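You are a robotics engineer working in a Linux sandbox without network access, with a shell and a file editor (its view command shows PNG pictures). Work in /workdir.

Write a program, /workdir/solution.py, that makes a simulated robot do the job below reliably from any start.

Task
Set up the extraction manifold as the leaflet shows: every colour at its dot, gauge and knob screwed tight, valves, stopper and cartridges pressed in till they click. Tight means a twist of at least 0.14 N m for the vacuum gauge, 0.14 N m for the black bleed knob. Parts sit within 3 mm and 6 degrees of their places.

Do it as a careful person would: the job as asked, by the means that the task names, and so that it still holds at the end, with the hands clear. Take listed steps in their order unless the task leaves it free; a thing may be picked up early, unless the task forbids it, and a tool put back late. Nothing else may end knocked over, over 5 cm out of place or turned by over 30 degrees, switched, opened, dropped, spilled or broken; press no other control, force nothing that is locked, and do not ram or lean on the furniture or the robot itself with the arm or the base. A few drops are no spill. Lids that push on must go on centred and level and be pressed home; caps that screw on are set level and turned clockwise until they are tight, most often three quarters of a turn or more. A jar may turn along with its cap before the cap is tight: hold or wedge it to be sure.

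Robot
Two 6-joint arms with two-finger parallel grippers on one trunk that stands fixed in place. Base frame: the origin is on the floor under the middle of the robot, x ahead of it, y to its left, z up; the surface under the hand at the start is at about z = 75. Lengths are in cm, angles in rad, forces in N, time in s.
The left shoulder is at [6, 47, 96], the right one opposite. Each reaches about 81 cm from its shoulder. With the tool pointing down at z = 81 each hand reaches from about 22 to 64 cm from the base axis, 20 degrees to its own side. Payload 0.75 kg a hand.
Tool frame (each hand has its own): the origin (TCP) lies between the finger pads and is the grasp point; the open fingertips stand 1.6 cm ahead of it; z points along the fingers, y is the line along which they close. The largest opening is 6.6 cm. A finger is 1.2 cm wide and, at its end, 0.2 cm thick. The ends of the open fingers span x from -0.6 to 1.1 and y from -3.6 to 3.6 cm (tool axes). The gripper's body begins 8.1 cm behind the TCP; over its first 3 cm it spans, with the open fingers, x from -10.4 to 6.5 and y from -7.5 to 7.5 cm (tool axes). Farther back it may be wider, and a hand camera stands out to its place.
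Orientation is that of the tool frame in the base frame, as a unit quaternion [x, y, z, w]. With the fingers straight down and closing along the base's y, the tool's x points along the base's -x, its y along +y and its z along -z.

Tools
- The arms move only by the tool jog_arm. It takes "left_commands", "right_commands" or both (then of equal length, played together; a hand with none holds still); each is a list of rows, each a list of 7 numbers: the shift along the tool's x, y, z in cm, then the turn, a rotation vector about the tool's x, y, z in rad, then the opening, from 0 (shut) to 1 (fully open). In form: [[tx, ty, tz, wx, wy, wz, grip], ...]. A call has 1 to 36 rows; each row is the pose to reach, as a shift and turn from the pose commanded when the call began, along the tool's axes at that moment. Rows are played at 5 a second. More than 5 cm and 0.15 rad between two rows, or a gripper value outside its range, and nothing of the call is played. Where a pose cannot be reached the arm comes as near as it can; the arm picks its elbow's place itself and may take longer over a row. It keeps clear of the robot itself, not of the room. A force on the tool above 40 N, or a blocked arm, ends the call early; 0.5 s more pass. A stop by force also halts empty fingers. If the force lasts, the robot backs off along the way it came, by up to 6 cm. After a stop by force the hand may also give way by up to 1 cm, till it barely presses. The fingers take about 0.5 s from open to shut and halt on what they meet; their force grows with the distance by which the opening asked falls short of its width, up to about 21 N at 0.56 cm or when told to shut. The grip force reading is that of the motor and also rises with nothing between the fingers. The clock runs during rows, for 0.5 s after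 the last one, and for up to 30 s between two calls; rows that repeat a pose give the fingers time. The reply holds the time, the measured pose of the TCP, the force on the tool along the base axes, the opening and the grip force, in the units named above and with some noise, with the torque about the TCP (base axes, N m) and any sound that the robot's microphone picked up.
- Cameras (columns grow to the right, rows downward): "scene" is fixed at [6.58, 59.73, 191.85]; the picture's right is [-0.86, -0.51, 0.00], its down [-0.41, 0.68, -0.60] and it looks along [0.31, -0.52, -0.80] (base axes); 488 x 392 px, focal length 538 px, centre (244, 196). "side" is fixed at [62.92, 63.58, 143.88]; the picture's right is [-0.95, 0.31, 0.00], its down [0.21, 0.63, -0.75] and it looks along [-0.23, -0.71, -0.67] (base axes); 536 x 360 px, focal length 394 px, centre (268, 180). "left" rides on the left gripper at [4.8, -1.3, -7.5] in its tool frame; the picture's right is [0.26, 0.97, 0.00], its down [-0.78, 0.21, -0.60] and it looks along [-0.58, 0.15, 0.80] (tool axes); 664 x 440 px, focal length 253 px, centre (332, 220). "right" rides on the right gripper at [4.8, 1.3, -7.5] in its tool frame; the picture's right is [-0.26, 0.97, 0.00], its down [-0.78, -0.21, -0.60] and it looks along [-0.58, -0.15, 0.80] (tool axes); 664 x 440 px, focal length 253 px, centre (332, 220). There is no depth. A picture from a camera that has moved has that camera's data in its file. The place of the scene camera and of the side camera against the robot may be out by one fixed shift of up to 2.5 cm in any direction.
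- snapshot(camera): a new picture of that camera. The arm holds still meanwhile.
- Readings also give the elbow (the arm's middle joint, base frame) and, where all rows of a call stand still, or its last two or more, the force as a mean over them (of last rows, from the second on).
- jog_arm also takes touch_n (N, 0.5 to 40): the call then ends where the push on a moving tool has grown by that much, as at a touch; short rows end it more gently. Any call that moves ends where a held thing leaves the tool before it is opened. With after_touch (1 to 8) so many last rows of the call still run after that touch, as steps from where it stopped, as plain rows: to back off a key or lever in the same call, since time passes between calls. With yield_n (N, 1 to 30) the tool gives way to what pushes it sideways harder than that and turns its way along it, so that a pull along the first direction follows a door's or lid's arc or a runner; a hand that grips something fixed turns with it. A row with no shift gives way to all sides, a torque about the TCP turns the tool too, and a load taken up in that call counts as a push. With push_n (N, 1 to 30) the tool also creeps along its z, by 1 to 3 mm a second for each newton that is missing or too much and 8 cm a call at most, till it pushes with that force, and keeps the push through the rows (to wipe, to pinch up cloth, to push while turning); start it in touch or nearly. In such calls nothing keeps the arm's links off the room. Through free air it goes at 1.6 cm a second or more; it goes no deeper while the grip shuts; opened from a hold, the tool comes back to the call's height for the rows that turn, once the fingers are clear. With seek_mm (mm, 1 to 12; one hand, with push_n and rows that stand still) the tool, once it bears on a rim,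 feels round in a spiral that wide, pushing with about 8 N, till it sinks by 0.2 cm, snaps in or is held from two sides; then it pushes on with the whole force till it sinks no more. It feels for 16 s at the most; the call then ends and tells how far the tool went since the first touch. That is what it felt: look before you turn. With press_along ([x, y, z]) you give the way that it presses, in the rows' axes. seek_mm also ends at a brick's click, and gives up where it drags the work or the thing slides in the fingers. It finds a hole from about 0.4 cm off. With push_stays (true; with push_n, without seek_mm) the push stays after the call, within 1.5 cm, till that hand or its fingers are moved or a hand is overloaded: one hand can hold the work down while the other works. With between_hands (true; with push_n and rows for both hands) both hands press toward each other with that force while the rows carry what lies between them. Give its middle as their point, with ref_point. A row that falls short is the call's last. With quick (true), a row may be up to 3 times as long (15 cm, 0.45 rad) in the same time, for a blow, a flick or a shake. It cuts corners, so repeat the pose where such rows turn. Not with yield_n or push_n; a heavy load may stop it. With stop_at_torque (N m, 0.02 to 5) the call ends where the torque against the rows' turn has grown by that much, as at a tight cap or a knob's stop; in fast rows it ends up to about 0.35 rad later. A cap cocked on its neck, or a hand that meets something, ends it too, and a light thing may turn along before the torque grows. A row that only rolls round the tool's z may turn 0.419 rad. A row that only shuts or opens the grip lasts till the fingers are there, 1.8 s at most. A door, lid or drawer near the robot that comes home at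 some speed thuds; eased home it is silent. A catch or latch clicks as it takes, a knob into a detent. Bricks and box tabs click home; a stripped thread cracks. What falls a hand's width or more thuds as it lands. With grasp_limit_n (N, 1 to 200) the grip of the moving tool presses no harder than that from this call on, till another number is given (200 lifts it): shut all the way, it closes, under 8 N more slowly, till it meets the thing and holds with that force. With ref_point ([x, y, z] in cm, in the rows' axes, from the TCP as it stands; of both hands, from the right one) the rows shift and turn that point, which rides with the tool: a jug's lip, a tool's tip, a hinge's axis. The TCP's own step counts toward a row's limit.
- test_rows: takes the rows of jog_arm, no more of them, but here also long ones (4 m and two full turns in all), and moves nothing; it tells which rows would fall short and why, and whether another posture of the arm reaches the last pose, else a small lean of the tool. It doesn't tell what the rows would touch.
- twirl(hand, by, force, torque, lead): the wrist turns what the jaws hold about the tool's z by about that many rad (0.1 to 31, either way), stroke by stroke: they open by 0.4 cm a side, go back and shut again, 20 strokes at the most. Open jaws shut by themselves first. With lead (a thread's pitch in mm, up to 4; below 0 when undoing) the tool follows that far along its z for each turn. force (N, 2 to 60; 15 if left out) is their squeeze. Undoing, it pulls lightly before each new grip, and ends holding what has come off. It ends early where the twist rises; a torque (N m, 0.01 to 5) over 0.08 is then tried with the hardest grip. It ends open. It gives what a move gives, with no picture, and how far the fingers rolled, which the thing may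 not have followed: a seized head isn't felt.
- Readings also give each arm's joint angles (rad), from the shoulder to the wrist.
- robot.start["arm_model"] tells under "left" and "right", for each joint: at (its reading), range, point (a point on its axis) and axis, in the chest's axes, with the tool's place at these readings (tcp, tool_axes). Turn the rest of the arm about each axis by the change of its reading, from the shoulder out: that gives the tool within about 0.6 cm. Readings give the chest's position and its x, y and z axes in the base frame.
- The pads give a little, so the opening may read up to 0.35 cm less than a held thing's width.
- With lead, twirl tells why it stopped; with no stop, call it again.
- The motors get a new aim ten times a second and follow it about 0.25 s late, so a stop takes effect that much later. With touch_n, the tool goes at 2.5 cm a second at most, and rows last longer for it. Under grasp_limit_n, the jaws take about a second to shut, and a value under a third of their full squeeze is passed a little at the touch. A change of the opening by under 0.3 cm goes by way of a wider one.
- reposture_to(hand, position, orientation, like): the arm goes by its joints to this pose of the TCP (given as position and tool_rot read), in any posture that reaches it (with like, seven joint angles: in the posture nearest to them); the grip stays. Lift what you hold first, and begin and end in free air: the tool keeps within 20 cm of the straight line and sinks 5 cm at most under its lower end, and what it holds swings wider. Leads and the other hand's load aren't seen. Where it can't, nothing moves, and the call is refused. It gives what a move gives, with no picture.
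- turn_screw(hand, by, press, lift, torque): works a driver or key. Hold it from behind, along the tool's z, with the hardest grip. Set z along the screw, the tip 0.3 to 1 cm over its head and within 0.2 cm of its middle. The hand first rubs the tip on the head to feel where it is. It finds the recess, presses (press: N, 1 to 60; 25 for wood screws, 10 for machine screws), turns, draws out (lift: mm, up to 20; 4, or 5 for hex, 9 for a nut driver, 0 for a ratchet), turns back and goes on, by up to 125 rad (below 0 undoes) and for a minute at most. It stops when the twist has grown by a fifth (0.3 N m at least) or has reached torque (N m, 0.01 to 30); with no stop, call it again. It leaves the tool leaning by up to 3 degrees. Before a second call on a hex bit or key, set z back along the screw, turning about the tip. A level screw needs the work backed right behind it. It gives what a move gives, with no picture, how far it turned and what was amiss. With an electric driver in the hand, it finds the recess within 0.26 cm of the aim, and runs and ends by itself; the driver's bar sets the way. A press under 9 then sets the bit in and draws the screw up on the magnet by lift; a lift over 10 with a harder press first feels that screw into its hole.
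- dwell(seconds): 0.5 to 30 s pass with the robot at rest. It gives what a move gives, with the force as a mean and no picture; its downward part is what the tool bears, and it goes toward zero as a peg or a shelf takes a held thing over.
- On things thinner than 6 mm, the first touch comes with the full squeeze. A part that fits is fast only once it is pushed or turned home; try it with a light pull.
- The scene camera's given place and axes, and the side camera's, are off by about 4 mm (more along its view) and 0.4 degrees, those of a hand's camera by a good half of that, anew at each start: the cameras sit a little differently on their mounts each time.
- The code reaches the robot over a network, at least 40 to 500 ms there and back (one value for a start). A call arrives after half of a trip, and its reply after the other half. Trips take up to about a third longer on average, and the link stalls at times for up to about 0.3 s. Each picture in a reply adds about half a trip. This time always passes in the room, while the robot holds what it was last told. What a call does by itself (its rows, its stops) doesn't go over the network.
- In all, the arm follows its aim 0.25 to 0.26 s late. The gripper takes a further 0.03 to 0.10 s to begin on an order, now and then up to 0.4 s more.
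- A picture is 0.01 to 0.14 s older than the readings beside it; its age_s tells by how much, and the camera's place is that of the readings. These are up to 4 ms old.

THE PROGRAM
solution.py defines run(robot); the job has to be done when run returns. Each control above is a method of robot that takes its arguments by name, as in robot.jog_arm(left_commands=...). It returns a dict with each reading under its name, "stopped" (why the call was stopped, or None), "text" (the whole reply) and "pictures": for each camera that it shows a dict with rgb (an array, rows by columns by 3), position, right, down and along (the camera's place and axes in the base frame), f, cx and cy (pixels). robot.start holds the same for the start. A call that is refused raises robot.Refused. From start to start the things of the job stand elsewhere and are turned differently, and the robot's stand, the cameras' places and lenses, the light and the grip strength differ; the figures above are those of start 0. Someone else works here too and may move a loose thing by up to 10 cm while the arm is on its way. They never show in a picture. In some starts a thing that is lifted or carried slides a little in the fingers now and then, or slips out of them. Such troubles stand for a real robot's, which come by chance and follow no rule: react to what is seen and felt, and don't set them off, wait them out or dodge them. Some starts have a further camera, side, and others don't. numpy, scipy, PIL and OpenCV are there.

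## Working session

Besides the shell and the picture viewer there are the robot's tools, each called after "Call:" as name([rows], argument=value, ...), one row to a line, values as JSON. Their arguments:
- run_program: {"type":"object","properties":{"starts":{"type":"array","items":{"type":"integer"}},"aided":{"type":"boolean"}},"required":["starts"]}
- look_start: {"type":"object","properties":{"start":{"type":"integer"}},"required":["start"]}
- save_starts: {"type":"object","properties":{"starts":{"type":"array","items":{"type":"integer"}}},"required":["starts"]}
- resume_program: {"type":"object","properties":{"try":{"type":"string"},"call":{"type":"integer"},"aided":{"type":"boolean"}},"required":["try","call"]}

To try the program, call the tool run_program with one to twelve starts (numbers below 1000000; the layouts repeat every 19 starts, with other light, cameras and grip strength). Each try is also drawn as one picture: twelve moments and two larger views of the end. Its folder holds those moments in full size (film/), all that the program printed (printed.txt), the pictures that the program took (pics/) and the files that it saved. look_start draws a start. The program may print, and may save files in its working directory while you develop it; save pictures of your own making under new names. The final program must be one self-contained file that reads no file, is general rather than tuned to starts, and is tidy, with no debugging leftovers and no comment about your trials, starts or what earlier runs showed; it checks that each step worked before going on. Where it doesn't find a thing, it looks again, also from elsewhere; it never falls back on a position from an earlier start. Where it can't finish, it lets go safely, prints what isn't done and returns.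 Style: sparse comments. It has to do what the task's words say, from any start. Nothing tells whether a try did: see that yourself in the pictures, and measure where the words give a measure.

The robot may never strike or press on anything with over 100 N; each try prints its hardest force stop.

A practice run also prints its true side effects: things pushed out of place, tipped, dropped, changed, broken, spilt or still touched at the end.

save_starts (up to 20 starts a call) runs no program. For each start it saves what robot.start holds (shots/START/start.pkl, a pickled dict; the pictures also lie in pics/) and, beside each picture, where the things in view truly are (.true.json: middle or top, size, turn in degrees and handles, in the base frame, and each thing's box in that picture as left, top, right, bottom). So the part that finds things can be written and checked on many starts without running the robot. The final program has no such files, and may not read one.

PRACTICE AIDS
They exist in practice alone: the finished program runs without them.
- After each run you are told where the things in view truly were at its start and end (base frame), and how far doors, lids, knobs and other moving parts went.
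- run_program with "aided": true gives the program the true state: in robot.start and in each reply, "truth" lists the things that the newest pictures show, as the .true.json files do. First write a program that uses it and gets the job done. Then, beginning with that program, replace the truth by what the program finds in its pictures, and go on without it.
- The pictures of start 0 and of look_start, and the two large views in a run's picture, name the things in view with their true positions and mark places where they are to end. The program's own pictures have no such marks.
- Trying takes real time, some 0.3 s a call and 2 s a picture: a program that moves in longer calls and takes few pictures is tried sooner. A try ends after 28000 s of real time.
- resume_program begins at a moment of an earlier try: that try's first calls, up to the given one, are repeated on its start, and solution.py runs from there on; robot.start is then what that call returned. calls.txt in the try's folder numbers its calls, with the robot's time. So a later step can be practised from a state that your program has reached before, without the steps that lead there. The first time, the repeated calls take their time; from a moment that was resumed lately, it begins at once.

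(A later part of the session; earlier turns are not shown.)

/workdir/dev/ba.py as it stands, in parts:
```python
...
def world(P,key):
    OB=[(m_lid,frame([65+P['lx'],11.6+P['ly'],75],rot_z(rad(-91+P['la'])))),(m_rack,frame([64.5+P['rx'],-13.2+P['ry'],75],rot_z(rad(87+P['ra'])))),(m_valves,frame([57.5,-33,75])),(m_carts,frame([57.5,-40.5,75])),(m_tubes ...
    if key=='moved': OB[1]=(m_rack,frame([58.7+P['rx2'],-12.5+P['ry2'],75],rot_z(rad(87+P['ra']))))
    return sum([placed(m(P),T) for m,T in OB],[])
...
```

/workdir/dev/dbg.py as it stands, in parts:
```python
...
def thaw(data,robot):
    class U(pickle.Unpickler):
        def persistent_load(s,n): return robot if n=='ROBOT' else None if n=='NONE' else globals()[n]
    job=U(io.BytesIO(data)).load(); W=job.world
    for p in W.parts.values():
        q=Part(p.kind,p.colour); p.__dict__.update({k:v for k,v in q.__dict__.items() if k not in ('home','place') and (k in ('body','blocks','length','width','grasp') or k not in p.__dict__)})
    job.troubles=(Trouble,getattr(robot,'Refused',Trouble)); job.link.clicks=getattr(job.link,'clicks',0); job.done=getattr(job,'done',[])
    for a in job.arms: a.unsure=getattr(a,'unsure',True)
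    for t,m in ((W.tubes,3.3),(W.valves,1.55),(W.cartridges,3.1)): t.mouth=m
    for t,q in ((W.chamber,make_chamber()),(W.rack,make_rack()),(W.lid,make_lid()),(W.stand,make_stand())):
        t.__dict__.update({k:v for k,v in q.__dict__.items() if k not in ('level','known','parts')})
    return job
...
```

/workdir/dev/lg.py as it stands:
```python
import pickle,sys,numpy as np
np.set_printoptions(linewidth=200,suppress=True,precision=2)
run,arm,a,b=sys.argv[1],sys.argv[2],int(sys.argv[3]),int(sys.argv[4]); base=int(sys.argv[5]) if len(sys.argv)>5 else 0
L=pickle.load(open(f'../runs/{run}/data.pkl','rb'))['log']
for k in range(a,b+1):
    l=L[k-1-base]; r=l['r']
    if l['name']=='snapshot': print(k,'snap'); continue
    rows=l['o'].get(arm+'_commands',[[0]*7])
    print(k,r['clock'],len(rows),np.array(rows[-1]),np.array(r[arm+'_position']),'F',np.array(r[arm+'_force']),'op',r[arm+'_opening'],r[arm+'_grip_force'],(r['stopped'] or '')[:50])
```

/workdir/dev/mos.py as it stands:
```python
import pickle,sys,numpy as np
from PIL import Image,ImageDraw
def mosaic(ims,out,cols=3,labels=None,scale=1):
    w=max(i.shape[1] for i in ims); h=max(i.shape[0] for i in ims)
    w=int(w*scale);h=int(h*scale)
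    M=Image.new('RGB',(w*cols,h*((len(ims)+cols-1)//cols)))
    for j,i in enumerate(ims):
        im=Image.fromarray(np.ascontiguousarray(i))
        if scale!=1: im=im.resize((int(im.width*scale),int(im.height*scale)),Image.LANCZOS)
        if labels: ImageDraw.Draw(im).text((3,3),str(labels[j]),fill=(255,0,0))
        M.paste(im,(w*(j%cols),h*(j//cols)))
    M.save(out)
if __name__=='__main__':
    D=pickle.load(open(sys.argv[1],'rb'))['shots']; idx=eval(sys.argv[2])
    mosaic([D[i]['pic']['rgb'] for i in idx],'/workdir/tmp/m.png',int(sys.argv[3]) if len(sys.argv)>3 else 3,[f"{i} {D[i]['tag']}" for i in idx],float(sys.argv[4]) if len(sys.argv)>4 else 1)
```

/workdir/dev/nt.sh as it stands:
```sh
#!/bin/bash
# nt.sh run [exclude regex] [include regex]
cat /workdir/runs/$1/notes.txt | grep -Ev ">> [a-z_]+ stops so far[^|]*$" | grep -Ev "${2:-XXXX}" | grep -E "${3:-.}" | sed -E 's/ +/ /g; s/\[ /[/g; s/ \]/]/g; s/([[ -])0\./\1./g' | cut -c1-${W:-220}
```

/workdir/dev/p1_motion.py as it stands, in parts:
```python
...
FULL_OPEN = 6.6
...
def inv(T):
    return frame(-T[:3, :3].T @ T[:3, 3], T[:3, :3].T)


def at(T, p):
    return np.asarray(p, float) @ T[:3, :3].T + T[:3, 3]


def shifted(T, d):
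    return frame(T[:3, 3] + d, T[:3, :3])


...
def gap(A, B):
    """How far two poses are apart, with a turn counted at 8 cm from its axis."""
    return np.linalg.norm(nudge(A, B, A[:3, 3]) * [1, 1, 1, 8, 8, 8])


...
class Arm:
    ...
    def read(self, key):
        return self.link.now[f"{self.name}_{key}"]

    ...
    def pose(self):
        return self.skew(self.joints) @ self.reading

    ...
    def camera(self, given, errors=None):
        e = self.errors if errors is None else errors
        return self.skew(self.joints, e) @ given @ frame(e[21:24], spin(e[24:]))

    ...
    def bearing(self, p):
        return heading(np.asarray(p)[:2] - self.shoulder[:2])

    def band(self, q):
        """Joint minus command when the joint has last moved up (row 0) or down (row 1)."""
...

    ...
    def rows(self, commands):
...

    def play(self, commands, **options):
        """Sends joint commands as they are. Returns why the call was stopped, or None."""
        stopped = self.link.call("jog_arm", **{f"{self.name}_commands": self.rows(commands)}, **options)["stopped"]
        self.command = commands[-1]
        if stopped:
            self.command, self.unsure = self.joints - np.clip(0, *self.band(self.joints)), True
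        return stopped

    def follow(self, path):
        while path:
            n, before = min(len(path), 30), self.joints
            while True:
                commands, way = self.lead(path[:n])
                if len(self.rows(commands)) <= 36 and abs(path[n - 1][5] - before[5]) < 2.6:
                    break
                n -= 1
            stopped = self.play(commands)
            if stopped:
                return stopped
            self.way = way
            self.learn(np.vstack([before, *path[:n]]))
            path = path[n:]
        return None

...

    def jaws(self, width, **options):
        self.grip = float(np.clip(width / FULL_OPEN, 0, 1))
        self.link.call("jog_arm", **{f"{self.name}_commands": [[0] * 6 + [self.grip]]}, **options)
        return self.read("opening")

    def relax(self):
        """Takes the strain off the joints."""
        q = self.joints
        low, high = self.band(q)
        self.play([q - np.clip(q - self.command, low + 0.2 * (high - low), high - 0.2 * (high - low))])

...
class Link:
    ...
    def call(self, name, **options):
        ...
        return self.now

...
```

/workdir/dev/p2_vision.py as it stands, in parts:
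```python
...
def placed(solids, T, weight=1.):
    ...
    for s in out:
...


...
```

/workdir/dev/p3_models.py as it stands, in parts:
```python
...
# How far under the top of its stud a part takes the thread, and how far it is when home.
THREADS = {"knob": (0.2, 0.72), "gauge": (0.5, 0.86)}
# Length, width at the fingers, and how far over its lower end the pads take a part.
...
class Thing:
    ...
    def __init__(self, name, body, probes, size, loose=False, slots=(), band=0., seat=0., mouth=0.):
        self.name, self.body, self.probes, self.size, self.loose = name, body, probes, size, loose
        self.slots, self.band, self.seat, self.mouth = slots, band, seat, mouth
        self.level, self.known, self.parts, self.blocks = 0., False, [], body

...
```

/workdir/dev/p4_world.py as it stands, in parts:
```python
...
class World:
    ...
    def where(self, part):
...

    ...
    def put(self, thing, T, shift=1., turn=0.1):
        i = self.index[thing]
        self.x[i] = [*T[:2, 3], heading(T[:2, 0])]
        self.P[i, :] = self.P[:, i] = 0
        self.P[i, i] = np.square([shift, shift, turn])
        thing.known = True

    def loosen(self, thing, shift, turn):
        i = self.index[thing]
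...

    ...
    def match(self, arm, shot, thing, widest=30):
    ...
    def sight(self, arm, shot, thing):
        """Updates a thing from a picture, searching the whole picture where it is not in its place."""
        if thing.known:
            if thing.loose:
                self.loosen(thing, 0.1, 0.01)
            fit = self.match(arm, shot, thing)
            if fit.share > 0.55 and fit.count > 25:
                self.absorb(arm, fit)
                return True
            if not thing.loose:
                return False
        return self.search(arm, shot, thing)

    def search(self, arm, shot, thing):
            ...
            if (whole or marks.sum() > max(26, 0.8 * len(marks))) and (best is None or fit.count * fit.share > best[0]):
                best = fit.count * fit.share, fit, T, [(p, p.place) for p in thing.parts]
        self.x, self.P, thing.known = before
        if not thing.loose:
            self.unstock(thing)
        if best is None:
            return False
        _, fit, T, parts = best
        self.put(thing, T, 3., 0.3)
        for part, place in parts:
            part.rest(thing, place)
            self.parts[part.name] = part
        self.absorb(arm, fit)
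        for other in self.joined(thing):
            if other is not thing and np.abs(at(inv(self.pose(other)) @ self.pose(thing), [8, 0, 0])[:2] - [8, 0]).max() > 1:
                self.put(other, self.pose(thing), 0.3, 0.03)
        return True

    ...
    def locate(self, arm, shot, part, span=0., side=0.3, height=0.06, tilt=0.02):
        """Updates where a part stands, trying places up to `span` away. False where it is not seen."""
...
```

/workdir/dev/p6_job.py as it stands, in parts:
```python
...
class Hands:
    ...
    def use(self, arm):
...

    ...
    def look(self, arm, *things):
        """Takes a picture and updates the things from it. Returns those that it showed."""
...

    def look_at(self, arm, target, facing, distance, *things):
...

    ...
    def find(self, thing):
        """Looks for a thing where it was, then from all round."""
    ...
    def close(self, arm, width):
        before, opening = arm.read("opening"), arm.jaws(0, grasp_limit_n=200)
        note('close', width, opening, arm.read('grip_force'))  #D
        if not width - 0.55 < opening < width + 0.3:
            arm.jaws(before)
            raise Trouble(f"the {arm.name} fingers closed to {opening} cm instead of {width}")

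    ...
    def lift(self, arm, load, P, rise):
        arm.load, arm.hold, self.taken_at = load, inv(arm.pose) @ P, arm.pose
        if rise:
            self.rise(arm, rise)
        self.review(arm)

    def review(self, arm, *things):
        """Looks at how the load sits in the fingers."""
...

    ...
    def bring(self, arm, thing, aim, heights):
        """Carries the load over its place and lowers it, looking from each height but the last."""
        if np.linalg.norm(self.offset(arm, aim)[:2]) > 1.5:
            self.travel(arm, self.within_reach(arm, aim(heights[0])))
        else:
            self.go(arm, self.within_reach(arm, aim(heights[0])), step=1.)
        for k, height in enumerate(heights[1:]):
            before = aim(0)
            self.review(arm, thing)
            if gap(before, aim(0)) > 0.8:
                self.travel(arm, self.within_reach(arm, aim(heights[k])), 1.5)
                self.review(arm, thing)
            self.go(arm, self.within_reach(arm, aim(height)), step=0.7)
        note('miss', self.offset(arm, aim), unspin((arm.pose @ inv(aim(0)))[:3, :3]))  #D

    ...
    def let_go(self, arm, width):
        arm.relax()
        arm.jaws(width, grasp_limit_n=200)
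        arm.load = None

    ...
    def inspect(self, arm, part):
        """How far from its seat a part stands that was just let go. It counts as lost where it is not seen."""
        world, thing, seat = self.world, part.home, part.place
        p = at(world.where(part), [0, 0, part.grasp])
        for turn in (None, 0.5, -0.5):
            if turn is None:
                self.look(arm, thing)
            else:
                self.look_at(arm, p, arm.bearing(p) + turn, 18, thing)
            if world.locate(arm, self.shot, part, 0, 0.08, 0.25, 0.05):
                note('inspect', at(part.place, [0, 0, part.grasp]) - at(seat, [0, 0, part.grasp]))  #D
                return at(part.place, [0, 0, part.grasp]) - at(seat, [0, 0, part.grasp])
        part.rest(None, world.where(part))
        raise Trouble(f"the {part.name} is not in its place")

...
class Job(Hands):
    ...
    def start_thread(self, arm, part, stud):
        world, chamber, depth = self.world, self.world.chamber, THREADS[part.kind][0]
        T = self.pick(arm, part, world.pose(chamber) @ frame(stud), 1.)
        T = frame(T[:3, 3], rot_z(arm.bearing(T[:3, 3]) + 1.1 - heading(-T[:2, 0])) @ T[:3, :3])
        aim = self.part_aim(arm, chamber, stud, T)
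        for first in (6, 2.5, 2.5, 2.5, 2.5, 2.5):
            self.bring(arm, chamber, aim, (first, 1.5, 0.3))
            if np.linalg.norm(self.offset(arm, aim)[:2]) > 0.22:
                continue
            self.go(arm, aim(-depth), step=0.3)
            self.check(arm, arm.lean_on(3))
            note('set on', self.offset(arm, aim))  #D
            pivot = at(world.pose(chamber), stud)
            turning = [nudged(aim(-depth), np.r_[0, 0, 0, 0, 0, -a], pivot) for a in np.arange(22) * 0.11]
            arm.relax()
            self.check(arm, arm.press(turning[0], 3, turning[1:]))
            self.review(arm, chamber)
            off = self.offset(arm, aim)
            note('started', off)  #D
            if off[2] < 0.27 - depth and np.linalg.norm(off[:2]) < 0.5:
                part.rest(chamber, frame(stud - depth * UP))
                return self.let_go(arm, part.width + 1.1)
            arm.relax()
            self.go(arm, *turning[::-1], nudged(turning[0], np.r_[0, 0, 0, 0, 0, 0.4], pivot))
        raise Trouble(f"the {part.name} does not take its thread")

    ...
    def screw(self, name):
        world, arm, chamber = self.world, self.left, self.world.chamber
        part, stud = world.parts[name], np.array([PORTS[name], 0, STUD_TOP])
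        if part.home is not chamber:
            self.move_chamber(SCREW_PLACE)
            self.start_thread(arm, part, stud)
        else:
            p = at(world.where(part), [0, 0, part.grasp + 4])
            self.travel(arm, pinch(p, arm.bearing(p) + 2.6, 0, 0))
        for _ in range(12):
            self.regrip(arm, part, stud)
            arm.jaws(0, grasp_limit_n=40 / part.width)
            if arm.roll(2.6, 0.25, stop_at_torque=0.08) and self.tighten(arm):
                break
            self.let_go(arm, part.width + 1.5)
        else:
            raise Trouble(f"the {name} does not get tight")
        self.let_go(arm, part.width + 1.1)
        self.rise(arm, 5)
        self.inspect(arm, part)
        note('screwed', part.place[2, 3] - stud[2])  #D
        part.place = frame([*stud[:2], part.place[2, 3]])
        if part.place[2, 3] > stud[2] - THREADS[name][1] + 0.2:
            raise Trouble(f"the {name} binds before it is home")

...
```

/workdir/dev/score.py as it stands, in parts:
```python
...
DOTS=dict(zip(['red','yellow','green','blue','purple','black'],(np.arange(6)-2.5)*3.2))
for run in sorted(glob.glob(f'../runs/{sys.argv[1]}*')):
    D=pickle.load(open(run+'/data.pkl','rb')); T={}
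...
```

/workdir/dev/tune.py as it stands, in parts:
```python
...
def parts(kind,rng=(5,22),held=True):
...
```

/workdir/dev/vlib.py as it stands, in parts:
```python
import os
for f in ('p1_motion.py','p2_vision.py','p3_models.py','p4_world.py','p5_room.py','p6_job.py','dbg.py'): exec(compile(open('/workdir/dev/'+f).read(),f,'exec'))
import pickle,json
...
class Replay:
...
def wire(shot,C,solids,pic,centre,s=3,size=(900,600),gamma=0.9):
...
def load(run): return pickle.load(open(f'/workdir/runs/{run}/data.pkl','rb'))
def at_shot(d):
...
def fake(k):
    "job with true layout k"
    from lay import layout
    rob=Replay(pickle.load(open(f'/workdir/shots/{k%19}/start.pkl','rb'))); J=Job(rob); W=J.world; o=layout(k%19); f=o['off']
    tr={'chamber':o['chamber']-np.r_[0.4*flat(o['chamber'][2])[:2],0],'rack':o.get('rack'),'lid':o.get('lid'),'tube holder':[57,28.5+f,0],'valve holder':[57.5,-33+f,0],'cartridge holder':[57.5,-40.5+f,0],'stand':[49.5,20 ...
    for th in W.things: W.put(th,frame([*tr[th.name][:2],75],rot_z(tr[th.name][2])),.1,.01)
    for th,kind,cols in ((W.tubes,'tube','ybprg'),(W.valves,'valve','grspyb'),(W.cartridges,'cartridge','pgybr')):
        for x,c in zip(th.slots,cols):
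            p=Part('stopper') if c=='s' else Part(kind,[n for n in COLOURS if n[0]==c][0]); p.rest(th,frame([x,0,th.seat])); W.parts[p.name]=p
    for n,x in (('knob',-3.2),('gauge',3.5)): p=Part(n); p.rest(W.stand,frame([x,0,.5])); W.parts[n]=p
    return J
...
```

View /workdir/tmp/m.png

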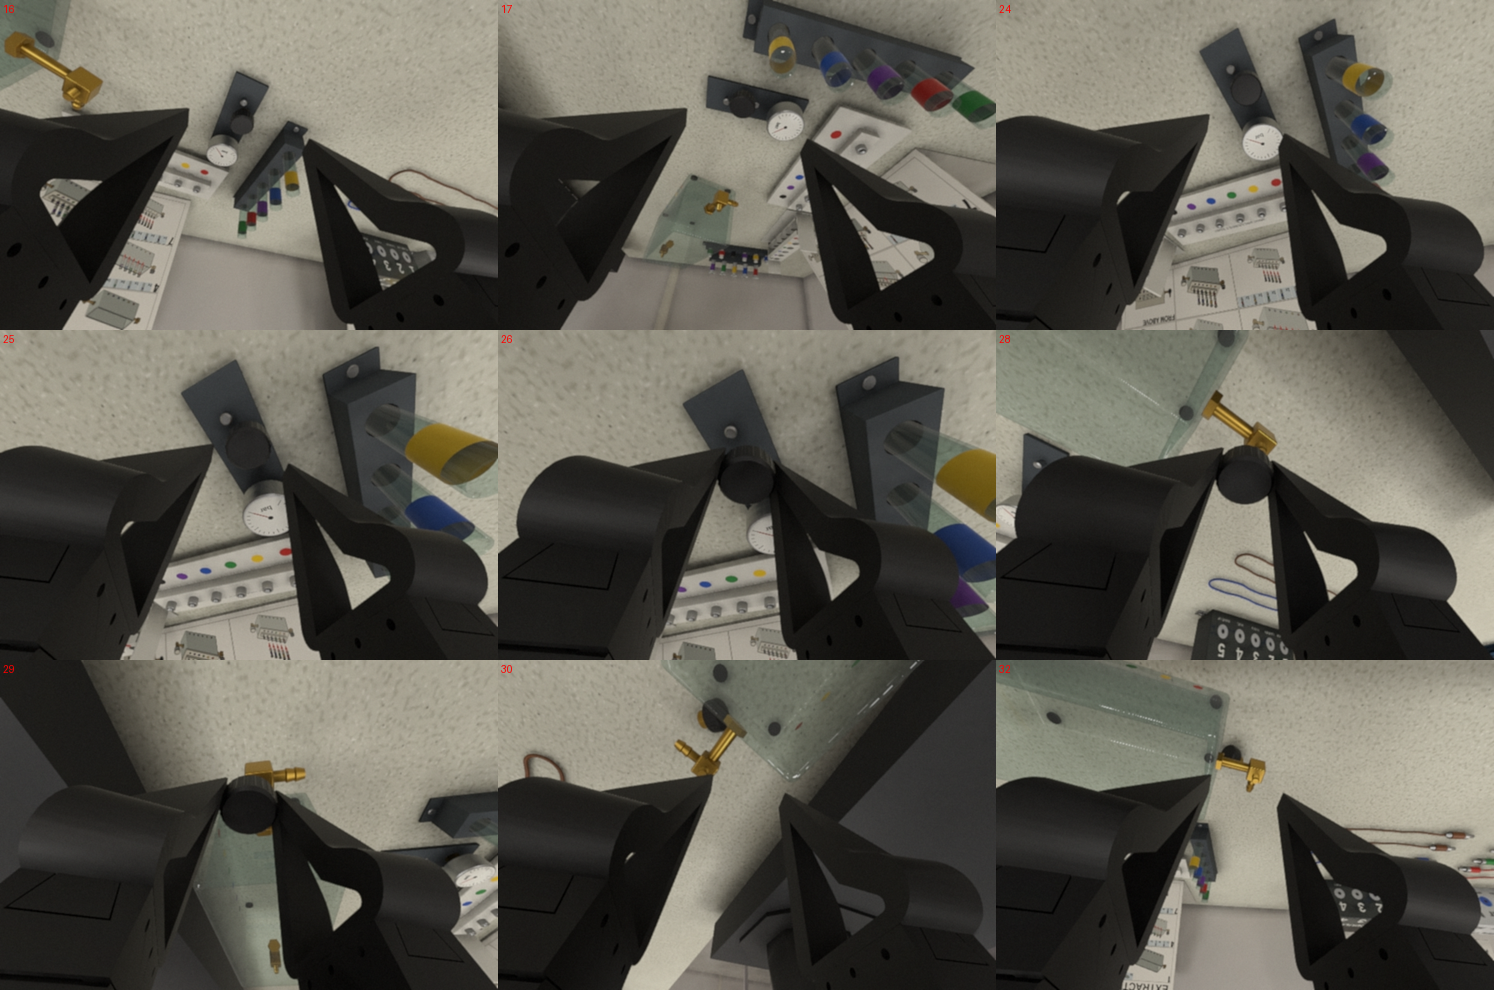

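```bash
cd /workdir/dev; cat t14.py; python - <<'E'
import json,glob
for k in range(19):
    seen={}
    for f in glob.glob(f'../shots/{k}/pics/*.true.json'):
        t=json.load(open(f))
        for x in (t if isinstance(t,list) else t['things']): seen[x['name']]=x
    print(k,[(n[:12],x['centre'],x.get('tilt'),x['size']) for n,x in seen.items() if 'knob' in n or 'gauge' in n])
E
cat > t21.py <<'E'
from vlib import *
import sys
D=load(sys.argv[1])['shots']; ims=[]
for i in eval(sys.argv[2]):
    J,a,shot=at_shot(D[i]); W=J.world; p=W.parts[sys.argv[3]]
    T=a.pose@a.hold if a.load is p else W.where(p)
    ims.append(wire(shot,a.camera(shot.T),placed(p.body,T),D[i]['pic'],at(T,[0,0,1.5]),4,(500,440),0.55))
mosaic(ims,'/workdir/tmp/m.png',3)
E
python t21.py 027_start116 "[17,24,25,26,27,28]" knob
```

```text
from vlib import *
import sys
D=load(sys.argv[1])['shots']; ims=[]
for i,n in eval(sys.argv[2]):
    J,a,shot=at_shot(D[i]); W=J.world; part=W.parts[n]; W.sight(a,shot,part.home)
    T=W.where(part); C=a.camera(shot.T); side=.08
    fit=Fit(shot,C,part.body,T,np.diag(np.square([side,side,.3,.1*side,.1*side,.001])),at(T,[0,0,part.grasp]),W.scenery(part))
    print(i,n,round(fit.share,2),round(fit.count),fit.x,[(round(fit.good[fit.outline.owner==k].sum()),int((fit.outline.owner==k).sum())) for k in range(len(part.body))])
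    ims.append(overlay(shot,C,None,D[i]['pic'],5,(400,400),fit))
mosaic(ims,'/workdir/tmp/m.png',3)
0 []
1 []
2 []
3 []
4 []
5 []
6 []
7 []
8 []
9 []
10 []
11 []
12 []
13 []
14 []
15 []
16 []
17 []
18 []
```

View /workdir/tmp/m.png

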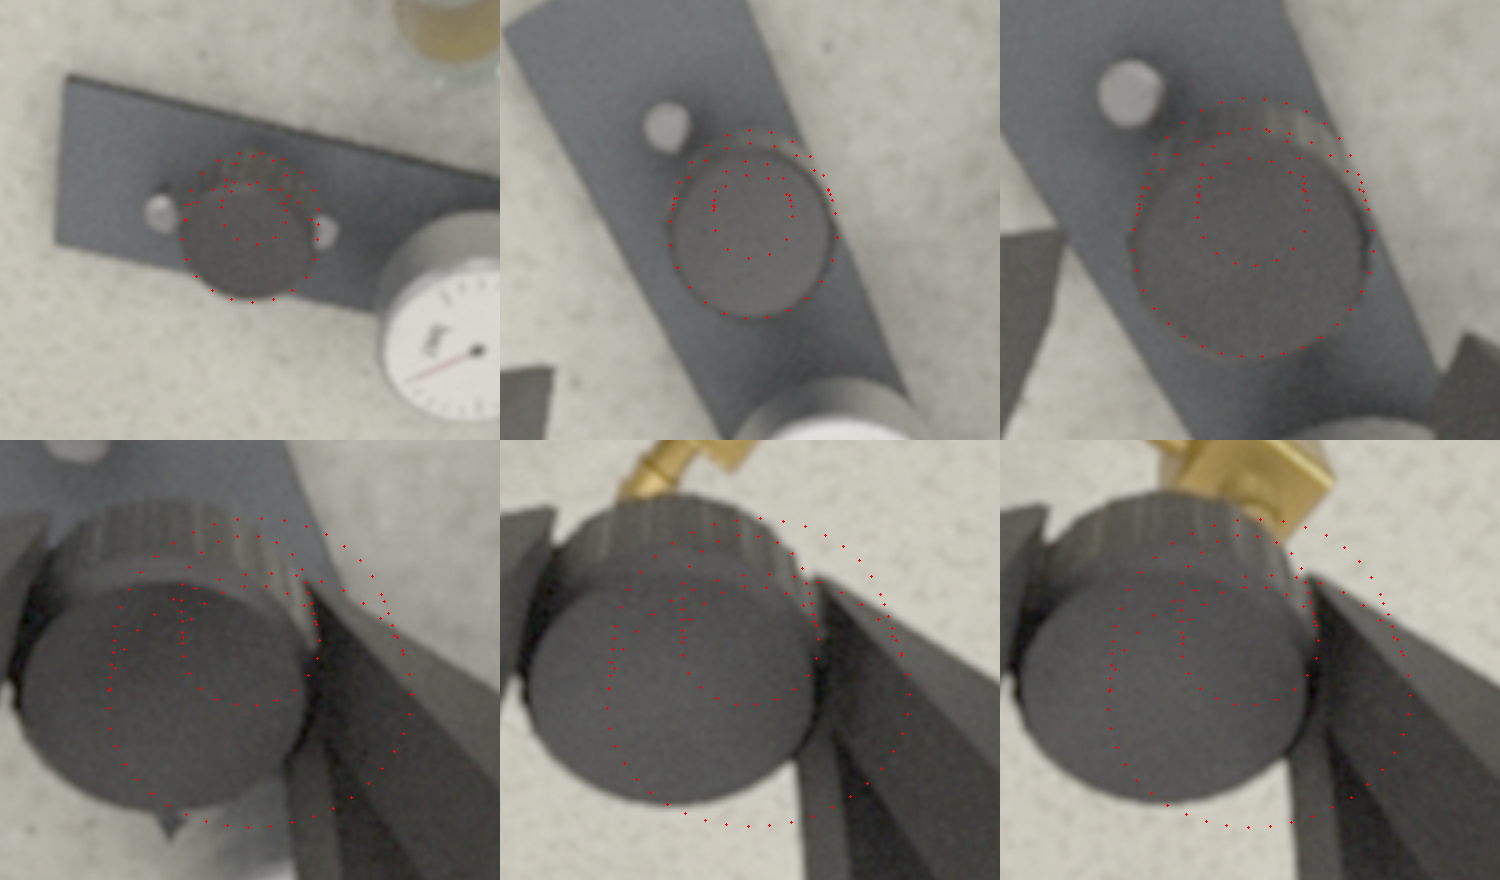

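```bash
cd /workdir/dev; python lg.py 027_start116 left 73 78; python - <<'E'
from vlib import *
import glob
for run in sorted(glob.glob('../runs/027*')):
    D=load(run[8:])['shots']; out=[]; last=None
    for d in D:
        J=thaw(d['state'],Replay(None)); a=getattr(J,d['cam'])
        if isinstance(a.load,Part):
            y=at(a.hold,[0,0,a.load.grasp])[1]
            if last!=a.load.name: out.append([y,y])
            out[-1][1]=y; last=a.load.name
    o=np.array(out); print(run[-3:],'first',np.round(100*o[:,0]).astype(int),'last',np.round(100*o[:,1]).astype(int))
E
```

```text
73 161.5 3 [ 0.01 -0.1   6.58 -0.   -0.   -0.    0.62] [48.17 10.75 81.13] F [ 4.  -2.9  3.5] op 4.1 0.1 
74 snap
75 163.0 3 [ 0.12 -0.21  3.16  0.01  0.   -0.    0.62] [47.8  10.72 77.84] F [ 4.1 -3.4  2.8] op 4.1 0.1 
76 164.1 1 [0. 0. 0. 0. 0. 0. 0.] [47.3  10.18 77.77] F [ 1.5 -5.1  6.5] op 2.63 32.7 
77 165.1 2 [-1.11  0.08 -4.96  0.   -0.06 -0.    0.  ] [47.63 10.52 79.72] F [-2.4  1.6 -6.5] op 2.63 33.6 
78 snap
106 first [36 -3 -3 -6 -5  5 -8 -6 -3  5 -1  5  5  3  5 -5 -5 -4] last [ 4  7 -3 -4 -1 -1 -5  8 11  4  7  6  6 11 12 10  8 17]
107 first [  5   0 -15   4 -18  -6  13 -19 -15   5   7   1  -7 -11  -4  -5  -7  -2] last [ -8  -3  -5  -2  -1   2   0  -1 -10  -7 -10  -6  -5  -4 -12  -6  -6  -4]
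109 first [ -2  -3 -12  -9  -2  15  -3  -3   4   3 -10  -2   6   5   2  -2  -3   5] last [ 5  4  3  6  3  4  1 -3 -4 -1 -2 -2  0  0  0 -2 -3  1]
111 first [ -8  -6  25  16  21  19  10  -4  -4 -11   1   4  12   6  10  -2  -2  -2] last [ 3  5  0 -4  0  1 -3  8  7 10 12 10  9  7  6  9  8 15]
113 first [ 4 12 18  4 -7  2 -4  3 16  4 16  5  1 16  1 -1  4  4] last [11 11  3  3  1  2  0  2  3  0  2  4  5  8  6  5  5  2]
115 first [ 2  6 10  1  6 -5 12  0  3  2 10  7 17  3 -3  9  6  1] last [12 10 -2 -2  2  0  0  5  6  5  8  6  8  3  5  9 13  9]
116 first [ 89   2  16   9  -5 -17   5 -12  -5  -8  -3 -11   2  -4 -16  -2   4 -18] last [89 -7 -4 -2 -4 -7 -2 -4 -1  1 -2 -7 -4 -3 -4  0  2  3]
118 first [15  5  0 14  1 17  7 -2 -1 -1  0  0  3  2 -5  0  1  2] last [-5 -2 -1 -6 -6 -1 -3 -4 -6 -5 -4 -4 -5  0 -3 -3 -1 -5]
119 first [ -3  -2 -10  12  23  -2  20  -2  -1   6   1  -1   2   8  -1   2   3  -9] last [-3 -3 -1  0 -3 -5 -4  1  3 -3  1  2  0  2  6  3  3  0]
120 first [  6   1  -6 -16   7   8  -9   6  -9  -3   4  -1   1  -3  -6  -1  -2  -5] last [ -7   1   2  -1   4   5   4 -11  -5  -5 -10  -6  -5  -4  -4  -6  -2  -6]
121 first [  5   5  -3  -2  -2 -13  10  -2   0   0  -1   6  -2  -4  -1  -1   6   5] last [ -1   6   5   8   3   7   6 -10 -11 -14  -9  -6 -12 -13  -7 -12 -13  -6]
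123 first [  7  -1 -14  12  -4   3  -6  -6   3  -4   3 -15  -7 -12  -7  -8 -10  -7] last [  0   5   7   8   4   9   8  -8 -14 -13 -12 -15 -12 -13  -9 -10 -11 -10]
```

```bash
cd /workdir/dev; for r in ../runs/027*; do echo -n "${r: -3} "; ./nt.sh ${r#../runs/} XXX " set on | started | stroke |screwed|## 4" | awk '/## 4/{exit} /set on/{s=$0; sub(/.*set on/,"",s); printf "| on%s ", s} /started/{s=$0; sub(/.*started/,"",s); printf "st%s ", s; n=1} /stroke/{if(n){printf "first %s ", $3; n=0}} /screwed/{printf "end %s ",$3}'; echo; done; for r in ../runs/027*; do echo -n "${r: -3}: "; ./nt.sh ${r#../runs/} XXX . | sed -n '/## 1 /,$p' | grep -E "look (left|right) \['[a-z]+-'\]" | awk '{printf "%s%s ",$1,$4}'; echo; done; grep -h "in hand" ../runs/027*/notes.txt | awk '$5<0.46 || $6<8' | wc -l;  grep -h "in hand" ../runs/027*/notes.txt | wc -l; grep "in hand" ../runs/027*/notes.txt | awk '$5<0.5 || $6<10' | cut -c9-100
```

```text
106 | on [. .04 -.17] st [-.05 -.04 -.16] first -.15 end -.7 | on [-. .09 -.97] st [-.06 -.03 -.51] first -.58 end -.92 
107 | on [.04 -.02 -.14] st [-.01 -. -.17] first -.13 end -.76 | on [.01 .05 -.68] st [-.04 -.03 -.7] first -.62 end -.9 
109 | on [-.06 .06 -.12] st [-.01 . -.16] first -.17 end -.7 | on [-.13 .04 -.58] st [-.33 -.02 -.56] first -.59 end -.98 
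111 | on [-.08 .02 -.12] st [-.01 . -.15] first -.13 end -.73 | on [.01 .07 -.74] st [-.05 -.04 -.73] first -.63 end -.89 
113 | on [.01 -.01 -.24] st [-.05 -.02 -.21] first -.2 end -.7 | on [-.12 .1 -.61] st [.01 .01 -.59] first -.57 end -.93 
115 | on [.01 .02 -.18] st [-.03 -.01 -.17] first -.2 end -.7 | on [-.11 .07 -.65] st [-.09 .03 -.43] first -.59 end -.89 
116 | on [-.13 -.07 .02] st [.15 -.09 .05] | on [-.29 .2 -1.39] st [-.14 .17 -1.14] 
118 | on [-.04 -. -.15] st [-.01 .02 -.14] first -.15 end -.68 | on [-.08 .11 -.64] st [-.18 .07 -.6] first -.61 end -.99 
119 | on [-.17 .03 -.18] st [-.04 . -.2] first -.19 end -.75 | on [-. .02 -.54] st [-.04 .02 -.63] first -.63 end -.95 
120 | on [-.04 -.02 -.11] st [-.01 .01 -.18] first -.18 end -.72 | on [-.03 .06 -.65] st [-.04 -.02 -.72] first -.61 end -.92 
121 | on [.03 .07 -.2] st [-.01 -.04 -.23] first -.17 end -.8 | on [-.03 .06 -.67] st [-.07 -.04 -.72] first -.6 end -.85 
123 | on [.01 -.01 -.11] st [.01 -. -.15] first -.15 end -.7 | on [-.03 .05 -.61] st [-.03 -.04 -.64] first -.59 end -.84 
106: 74/27['cha-'] 246/59['cha-'] 248/60['cha-'] 250/61['cha-'] 397/106['cha-'] 399/107['cha-'] 407/108['cha-'] 
107: 252/60['rac-'] 267/66['cha-'] 426/116['cha-'] 428/117['cha-'] 436/118['cha-'] 
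109: 257/62['cha-'] 425/113['cha-'] 427/114['cha-'] 435/115['cha-'] 558/151['lid-'] 
111: 245/57['rac-'] 260/63['cha-'] 392/103['lid-'] 414/112['cha-'] 416/113['cha-'] 424/114['cha-'] 
113: 277/65['cha-'] 431/112['cha-'] 433/113['cha-'] 441/114['cha-'] 
115: 249/58['rac-'] 264/64['cha-'] 416/111['cha-'] 418/112['cha-'] 426/113['cha-'] 
116: 95/31['cha-'] 97/32['cha-'] 101/33['cha-'] 103/34['cha-'] 124/42['cha-'] 126/43['cha-'] 132/44['cha-'] 137/45['cha-'] 141/47['cha-'] 143/48['cha-'] 369/117['cha-'] 371/118['cha-'] 379/119['cha-'] 
118: 258/62['rac-'] 274/68['cha-'] 427/115['cha-'] 429/116['cha-'] 437/117['cha-'] 
119: 282/68['cha-'] 430/114['cha-'] 432/115['cha-'] 440/116['cha-'] 
120: 414/111['cha-'] 416/112['cha-'] 425/113['cha-'] 
121: 392/104['lid-'] 410/111['cha-'] 412/112['cha-'] 420/113['cha-'] 
123: 390/103['lid-'] 412/112['cha-'] 414/113['cha-'] 419/114['cha-'] 421/115['cha-'] 430/116['cha-'] 
18
790
027_start106/notes.txt:291/74 in hand 0 0.5 5 [ 0.01  0.02  0.   -0.   -0.   -0.  ]
027_start106/notes.txt:529/142 in hand 0 0.52 4 [-0.   -0.03 -0.    0.   -0.    0.  ]
027_start107/notes.txt:310/80 in hand 0 0.58 8 [-0.06 -0.08 -0.03 -0.    0.01 -0.  ]
027_start107/notes.txt:569/156 in hand 0 0.81 7 [-0.05 -0.08 -0.01  0.   -0.   -0.  ]
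027_start109/notes.txt:343/89 in hand 0 0.73 9 [ 0.03 -0.1   0.01 -0.    0.   -0.  ]
027_start109/notes.txt:363/95 in hand 0 0.7 8 [ 0.03  0.06  0.    0.    0.   -0.  ]
027_start109/notes.txt:445/119 in hand 0 0.9 8 [-0.14  0.02 -0.03 -0.   -0.   -0.  ]
027_start111/notes.txt:559/154 in hand 0 0.81 6 [-0.04 -0.07 -0.01  0.   -0.   -0.  ]
027_start113/notes.txt:363/92 in hand 0 0.51 6 [-0.05  0.04 -0.01  0.   -0.   -0.  ]
027_start113/notes.txt:383/98 in hand 1 0.58 7 [ 0.04  0.08 -0.07  0.    0.01  0.  ]
027_start113/notes.txt:451/118 in hand 0 0.9 8 [ 0.    0.02  0.02 -0.   -0.    0.  ]
027_start115/notes.txt:349/91 in hand 0 0.71 9 [-0.01  0.08 -0.01  0.   -0.   -0.  ]
027_start115/notes.txt:369/97 in hand 0 0.57 6 [ 0.04 -0.08 -0.   -0.    0.01 -0.  ]
027_start115/notes.txt:436/117 in hand 0 0.92 9 [-0.09  0.03 -0.02 -0.   -0.    0.  ]
027_start116/notes.txt:78/27 in hand 1 0.17 3 [-0.5   0.07 -0.28  0.    0.02  0.  ]
027_start116/notes.txt:80/28 in hand 0 0.08 2 [-0.12 -0.   -0.03 -0.    0.    0.  ]
027_start116/notes.txt:82/29 in hand 0 0.07 2 [-0.02  0.03  0.    0.    0.    0.  ]
027_start116/notes.txt:88/30 in hand 1 0.08 2 [ 0.09  0.01  0.05  0.    0.   -0.  ]
027_start116/notes.txt:507/155 in hand 0 0.92 7 [-0.02 -0.07 -0.01  0.   -0.   -0.  ]
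027_start118/notes.txt:359/95 in hand 1 0.76 9 [-0.09 -0.18  0.04 -0.    0.05 -0.  ]
027_start118/notes.txt:379/101 in hand 0 0.45 5 [-0.   -0.05 -0.01 -0.    0.    0.  ]
027_start118/notes.txt:447/121 in hand 0 0.84 9 [ 0.01 -0.08  0.01  0.   -0.   -0.  ]
027_start120/notes.txt:278/69 in hand 1 0.79 9 [-0.06  0.    0.08  0.   -0.01 -0.  ]
027_start120/notes.txt:298/75 in hand 0 0.63 6 [ 0.05  0.07  0.01 -0.   -0.    0.  ]
027_start120/notes.txt:551/149 in hand 0 0.63 4 [-0.02 -0.07 -0.01  0.   -0.    0.  ]
027_start121/notes.txt:542/147 in hand 0 0.65 5 [-0.03 -0.03 -0.01 -0.   -0.    0.  ]
027_start123/notes.txt:300/77 in hand 0 0.38 6 [-0.07 -0.04 -0.04 -0.    0.01  0.  ]
027_start123/notes.txt:551/150 in hand 0 0.76 6 [-0.07 -0.04 -0.02  0.   -0.    0.  ]
```

```bash
cd /workdir/dev; cat > t22.py <<'E'
from vlib import *
import sys,re,glob
N={'cha':'chamber','rac':'rack','lid':'lid','sta':'stand','tub':'tubes','val':'valves','car':'cartridges'}
for run in sorted(glob.glob(f'../runs/{sys.argv[1]}*')):
    D=load(run[8:])['shots']; T=open(run+'/notes.txt').read(); T=T[T.index('## 1 '):]; out=[]
    for m in re.finditer(r"\d+/(\d+) look (?:left|right) \['(\w+)-'\]",T):
        i=int(m[1])-1; J,a,shot=at_shot(D[i]); W=J.world; th=getattr(W,N[m[2]])
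        if not th.known: continue
        W.loosen(th,.1,.01); fit=W.match(a,shot,th)
        out.append(f"{i}{m[2][0]}{'L' if a.load is not None else ''}:{fit.share:.2f}/{fit.expected:.0f}")
    print(run[-3:],*out)
E
python t22.py 027
```

```text
106 26cL:0.52/84 58cL:0.34/49 59cL:0.39/54 60cL:0.10/44 105cL:0.00/0 106cL:0.00/0 107c:0.00/0
107 59r:0.00/0 65cL:0.53/51 115cL:0.00/0 116cL:0.00/0 117c:0.00/0
109 61cL:0.61/10 112cL:0.00/0 113cL:0.00/0 114c:0.71/10 150lL:0.79/23
111 56r:0.86/20 62cL:0.50/50 102l:0.00/0 111cL:0.00/0 112cL:0.00/0 113c:0.00/0
113 64cL:0.77/16 111cL:0.00/0 112cL:0.00/0 113c:0.87/14
115 57r:0.96/24 63cL:0.55/35 110cL:0.00/0 111cL:0.00/0 112c:0.90/12
116 30c:0.19/122 31c:0.22/104 32c:0.09/136 33c:0.11/97 41cL:0.16/128 42cL:0.27/72 43cL:0.05/60 44c:0.11/135 46c:0.41/90 47c:0.37/73 116cL:0.00/0 117cL:0.00/0 118c:0.00/0
118 61r:0.93/10 67cL:0.79/19 114cL:0.00/0 115cL:0.00/0 116c:0.83/10
119 67cL:0.75/17 113cL:0.00/0 114cL:0.00/0 115c:0.68/10
120 110cL:0.00/0 111cL:0.00/0 112c:0.00/0
121 103l:0.33/51 110cL:0.00/0 111cL:0.00/0 112c:0.00/0
123 102l:0.48/19 111cL:0.00/0 112cL:0.00/0 113cL:0.00/0 114cL:0.00/0 115c:0.00/0
```

```bash
cd /workdir/dev; python t16.py 027_start106 "[(58,'chamber'),(59,'chamber'),(60,'chamber'),(26,'chamber')]"
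```

```text
58 chamber 0.34 17 [ 0.02 -0.05  0.01  0.   -0.    0.  ] [26.23 -2.08 -1.51] 74.86075793112965
59 chamber 0.39 21 [ 0.02 -0.04 -0.    0.   -0.    0.  ] [26.23 -2.08 -1.51] 74.86075793112965
60 chamber 0.1 4 [ 0.01 -0.04 -0.   -0.   -0.    0.  ] [26.23 -2.08 -1.51] 74.86075793112965
26 chamber 0.52 44 [-0.   -0.03  0.01  0.   -0.    0.  ] [27.63 11.45 -1.46] 74.9382094047333
```

View /workdir/tmp/m.png

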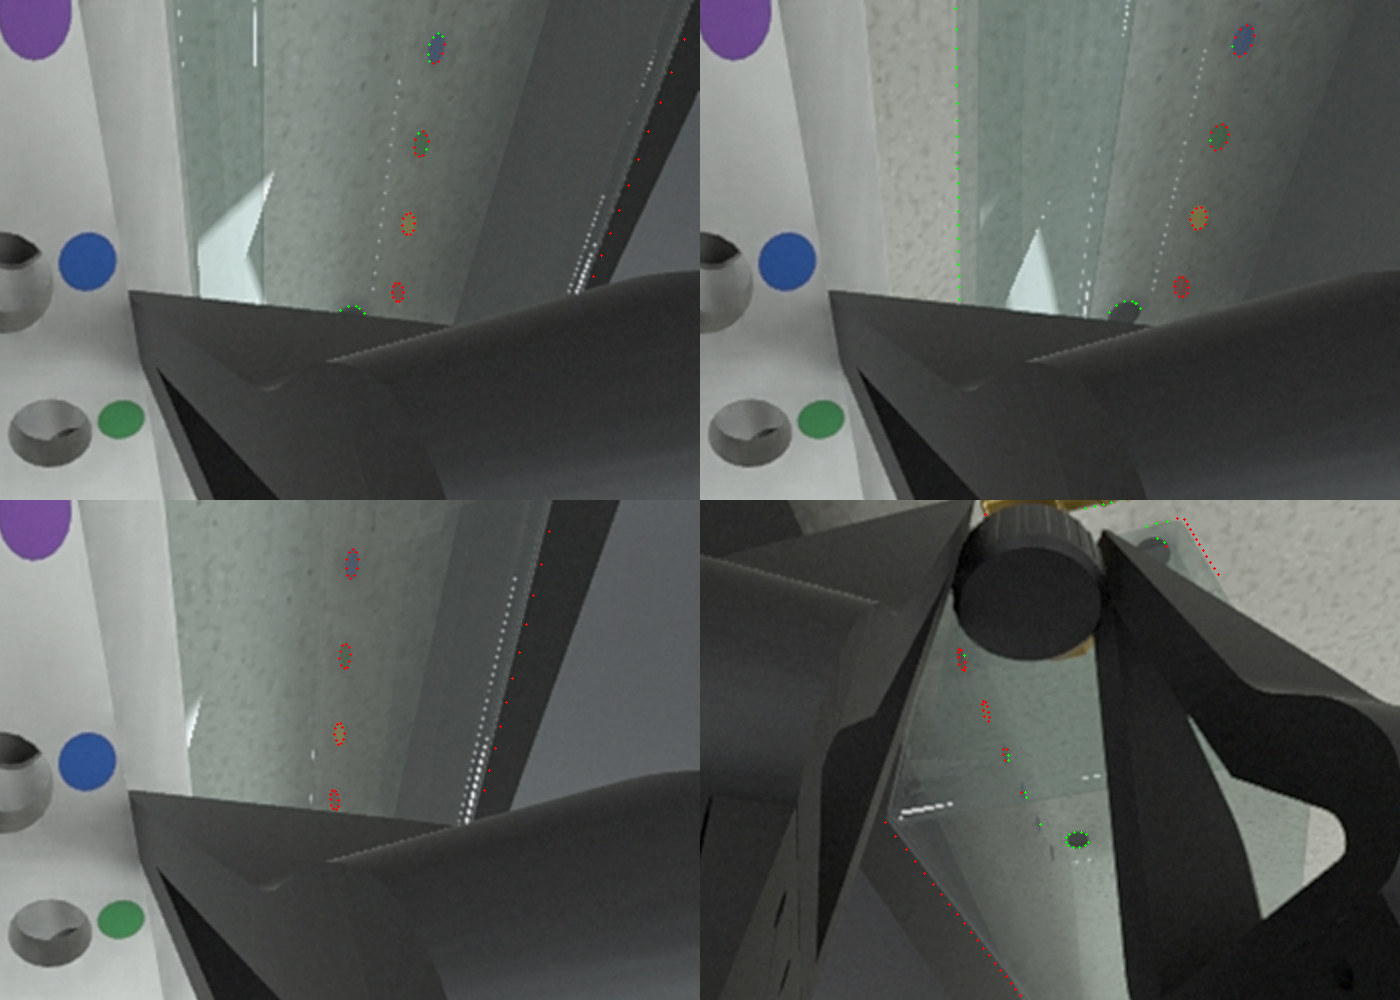

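```bash
cd /workdir/dev; cat > ed.py <<'E'
def sub(f,a,b,n=1):
    s=open(f).read(); assert s.count(a)>=1,(f,a); assert n==0 or s.count(a)==n,(f,a,s.count(a)); open(f,'w').write(s.replace(a,b))
def between(f,a,b,new):
    s=open(f).read(); i=s.index(a); j=s.index(b,i); open(f,'w').write(s[:i]+new+s[j:])
E
python - <<'E'
from ed import *
f='p1_motion.py'
between(f,'    def play(self','    def follow(self','''    def send(self, rows, **options):
        """Returns why the call was stopped, or None."""
        stopped = self.link.call("jog_arm", **{f"{self.name}_commands": rows}, **options)["stopped"]
        if stopped:
            self.command, self.unsure = self.joints - np.clip(0, *self.band(self.joints)), True
        return stopped

    def play(self, commands, **options):
        """Sends joint commands as they are."""
        rows, self.command = self.rows(commands), commands[-1]
        return self.send(rows, **options)

''')
between(f,'    def jaws(self','    def relax(self','''    def jaws(self, *widths, limit=200):
        grips = np.clip(np.divide(widths, FULL_OPEN), 0, 1).tolist()
        self.grip = grips[-1]
        self.send([[0] * 6 + [grip] for grip in grips], grasp_limit_n=limit)
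        return self.read("opening")

''')
f='p6_job.py'
sub(f,'arm.jaws(0, grasp_limit_n=200)\n        note','arm.jaws(width + 0.25, 0)\n        note')
sub(f,'arm.jaws(width, grasp_limit_n=200)','arm.jaws(width)')
sub(f,'arm.jaws(0, grasp_limit_n=40 / part.width)','arm.jaws(0, limit=40 / part.width)')
sub(f,'arm.jaws(0, grasp_limit_n=200)','arm.jaws(0)')
sub(f,'''        arm.load, arm.hold, self.taken_at = load, inv(arm.pose) @ P, arm.pose
''','''        hold = inv(arm.pose) @ P
        aside = at(hold, [0, 0, getattr(load, "grasp", 2.)])[1]
        arm.load, arm.hold, self.taken_at = load, shifted(hold, [0, -aside, 0]), arm.pose
''')
sub(f,'''            self.review(arm, thing)
            if gap(before, aim(0)) > 0.8:
''','''            self.review(arm, thing)
            if thing.astray:
                self.find(thing)
                self.use(arm)
            if gap(before, aim(0)) > 0.8 or gap(arm.pose, aim(heights[k])) > 4:
''')
between(f,'''        p = at(world.where(part), [0, 0, part.grasp])
        for turn in (None''','''            if world.locate(arm, self.shot, part, 0, 0.08''','''        for turn in (None, 0.5, -0.5):
            if turn is None:
                self.look(arm, thing)
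            else:
                if thing.astray:
                    self.find(thing)
                p = at(world.where(part), [0, 0, part.grasp])
                self.look_at(arm, p, arm.bearing(p) + turn, 18, thing)
''')
sub(f,"if off[2] < 0.27 - depth and np.linalg.norm(off[:2]) < 0.5:","if -depth - 0.35 < off[2] < -0.45 * depth and np.linalg.norm(off[:2]) < 0.5:")
sub('p3_models.py','{"knob": (0.2, 0.72), "gauge": (0.5, 0.86)}','{"knob": (0.18, 0.72), "gauge": (0.56, 0.9)}')
sub('p3_models.py','self.level, self.known, self.parts, self.blocks = 0., False, [], body','self.level, self.known, self.astray, self.parts, self.blocks = 0., False, False, [], body')
f='p4_world.py'
sub(f,'''            fit = self.match(arm, shot, thing)
            if fit.share > 0.55''','''            fit = self.match(arm, shot, thing)
            thing.astray = fit.share < 0.33 and fit.expected > 55
            if fit.share > 0.55''')
sub(f,'''        thing.known = True

''','''        thing.known = True

''')
sub(f,'''        self.put(thing, T, 3., 0.3)
''','''        self.put(thing, T, 3., 0.3)
        thing.astray = False
''')
sub('dbg.py',"    for a in job.arms: a.unsure","    for t in W.things: t.astray=getattr(t,'astray',False)\n    for a in job.arms: a.unsure")
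sub('dbg.py',"if k not in ('level','known','parts')","if k not in ('level','known','parts','astray')")
E
grep -n "expected" p2_vision.py; sed -n '/def sight/,/def in_hand/p' p4_world.py
```

```text
104:    """Distance, index and expected colour of what each ray meets."""
206:    """The edges of solids that a camera at C should see, with the colour step expected across each."""
280:        self.T, self.pivot, self.share, self.count, self.expected = T, pivot, 0., 0., 0.
311:        self.count, self.expected = float(self.good @ line.weight), float(line.weight.sum())
312:        self.share = self.count / self.expected
    def sight(self, arm, shot, thing):
        """Updates a thing from a picture, searching the whole picture where it is not in its place."""
        if thing.known:
            if thing.loose:
                self.loosen(thing, 0.1, 0.01)
            fit = self.match(arm, shot, thing)
            thing.astray = fit.share < 0.33 and fit.expected > 55
            if fit.share > 0.55 and fit.count > 25:
                self.absorb(arm, fit)
                return True
            if not thing.loose:
                return False
        return self.search(arm, shot, thing)

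    def search(self, arm, shot, thing):
        before, best = (self.x.copy(), self.P.copy(), thing.known), None
        for T in guesses(shot, arm.camera(shot.T), thing.probes, self.bench + thing.level, thing is self.chamber):
            if any(o.known and not o.loose and o is not thing and (np.abs(at(inv(self.pose(o)), T[:3, 3])[:2]) <
                                                                   np.add(o.size[:2], 1)).all() for o in self.things):
                continue
            self.put(thing, T, 0.6, 0.04)
            if not thing.loose and not self.stock(arm, shot, thing):
                continue
            fit = self.match(arm, shot, thing, 12)
            if fit.share < 0.5 or fit.count < 40:
                continue
            marks = fit.good[np.array([s.mark for s in thing.solids])[fit.outline.owner]]
            whole = fit.share > 0.68 and (fit.count > 65 or thing is self.stand) and marks.sum() > max(8, 0.45 * len(marks))
            if (whole or marks.sum() > max(26, 0.8 * len(marks))) and (best is None or fit.count * fit.share > best[0]):
                best = fit.count * fit.share, fit, T, [(p, p.place) for p in thing.parts]
        self.x, self.P, thing.known = before
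        if not thing.loose:
            self.unstock(thing)
        if best is None:
            return False
        _, fit, T, parts = best
        self.put(thing, T, 3., 0.3)
        thing.astray = False
        for part, place in parts:
            part.rest(thing, place)
            self.parts[part.name] = part
        self.absorb(arm, fit)
        for other in self.joined(thing):
            if other is not thing and np.abs(at(inv(self.pose(other)) @ self.pose(thing), [8, 0, 0])[:2] - [8, 0]).max() > 1:
                self.put(other, self.pose(thing), 0.3, 0.03)
        return True

    def in_hand(self, arm, shot):
```

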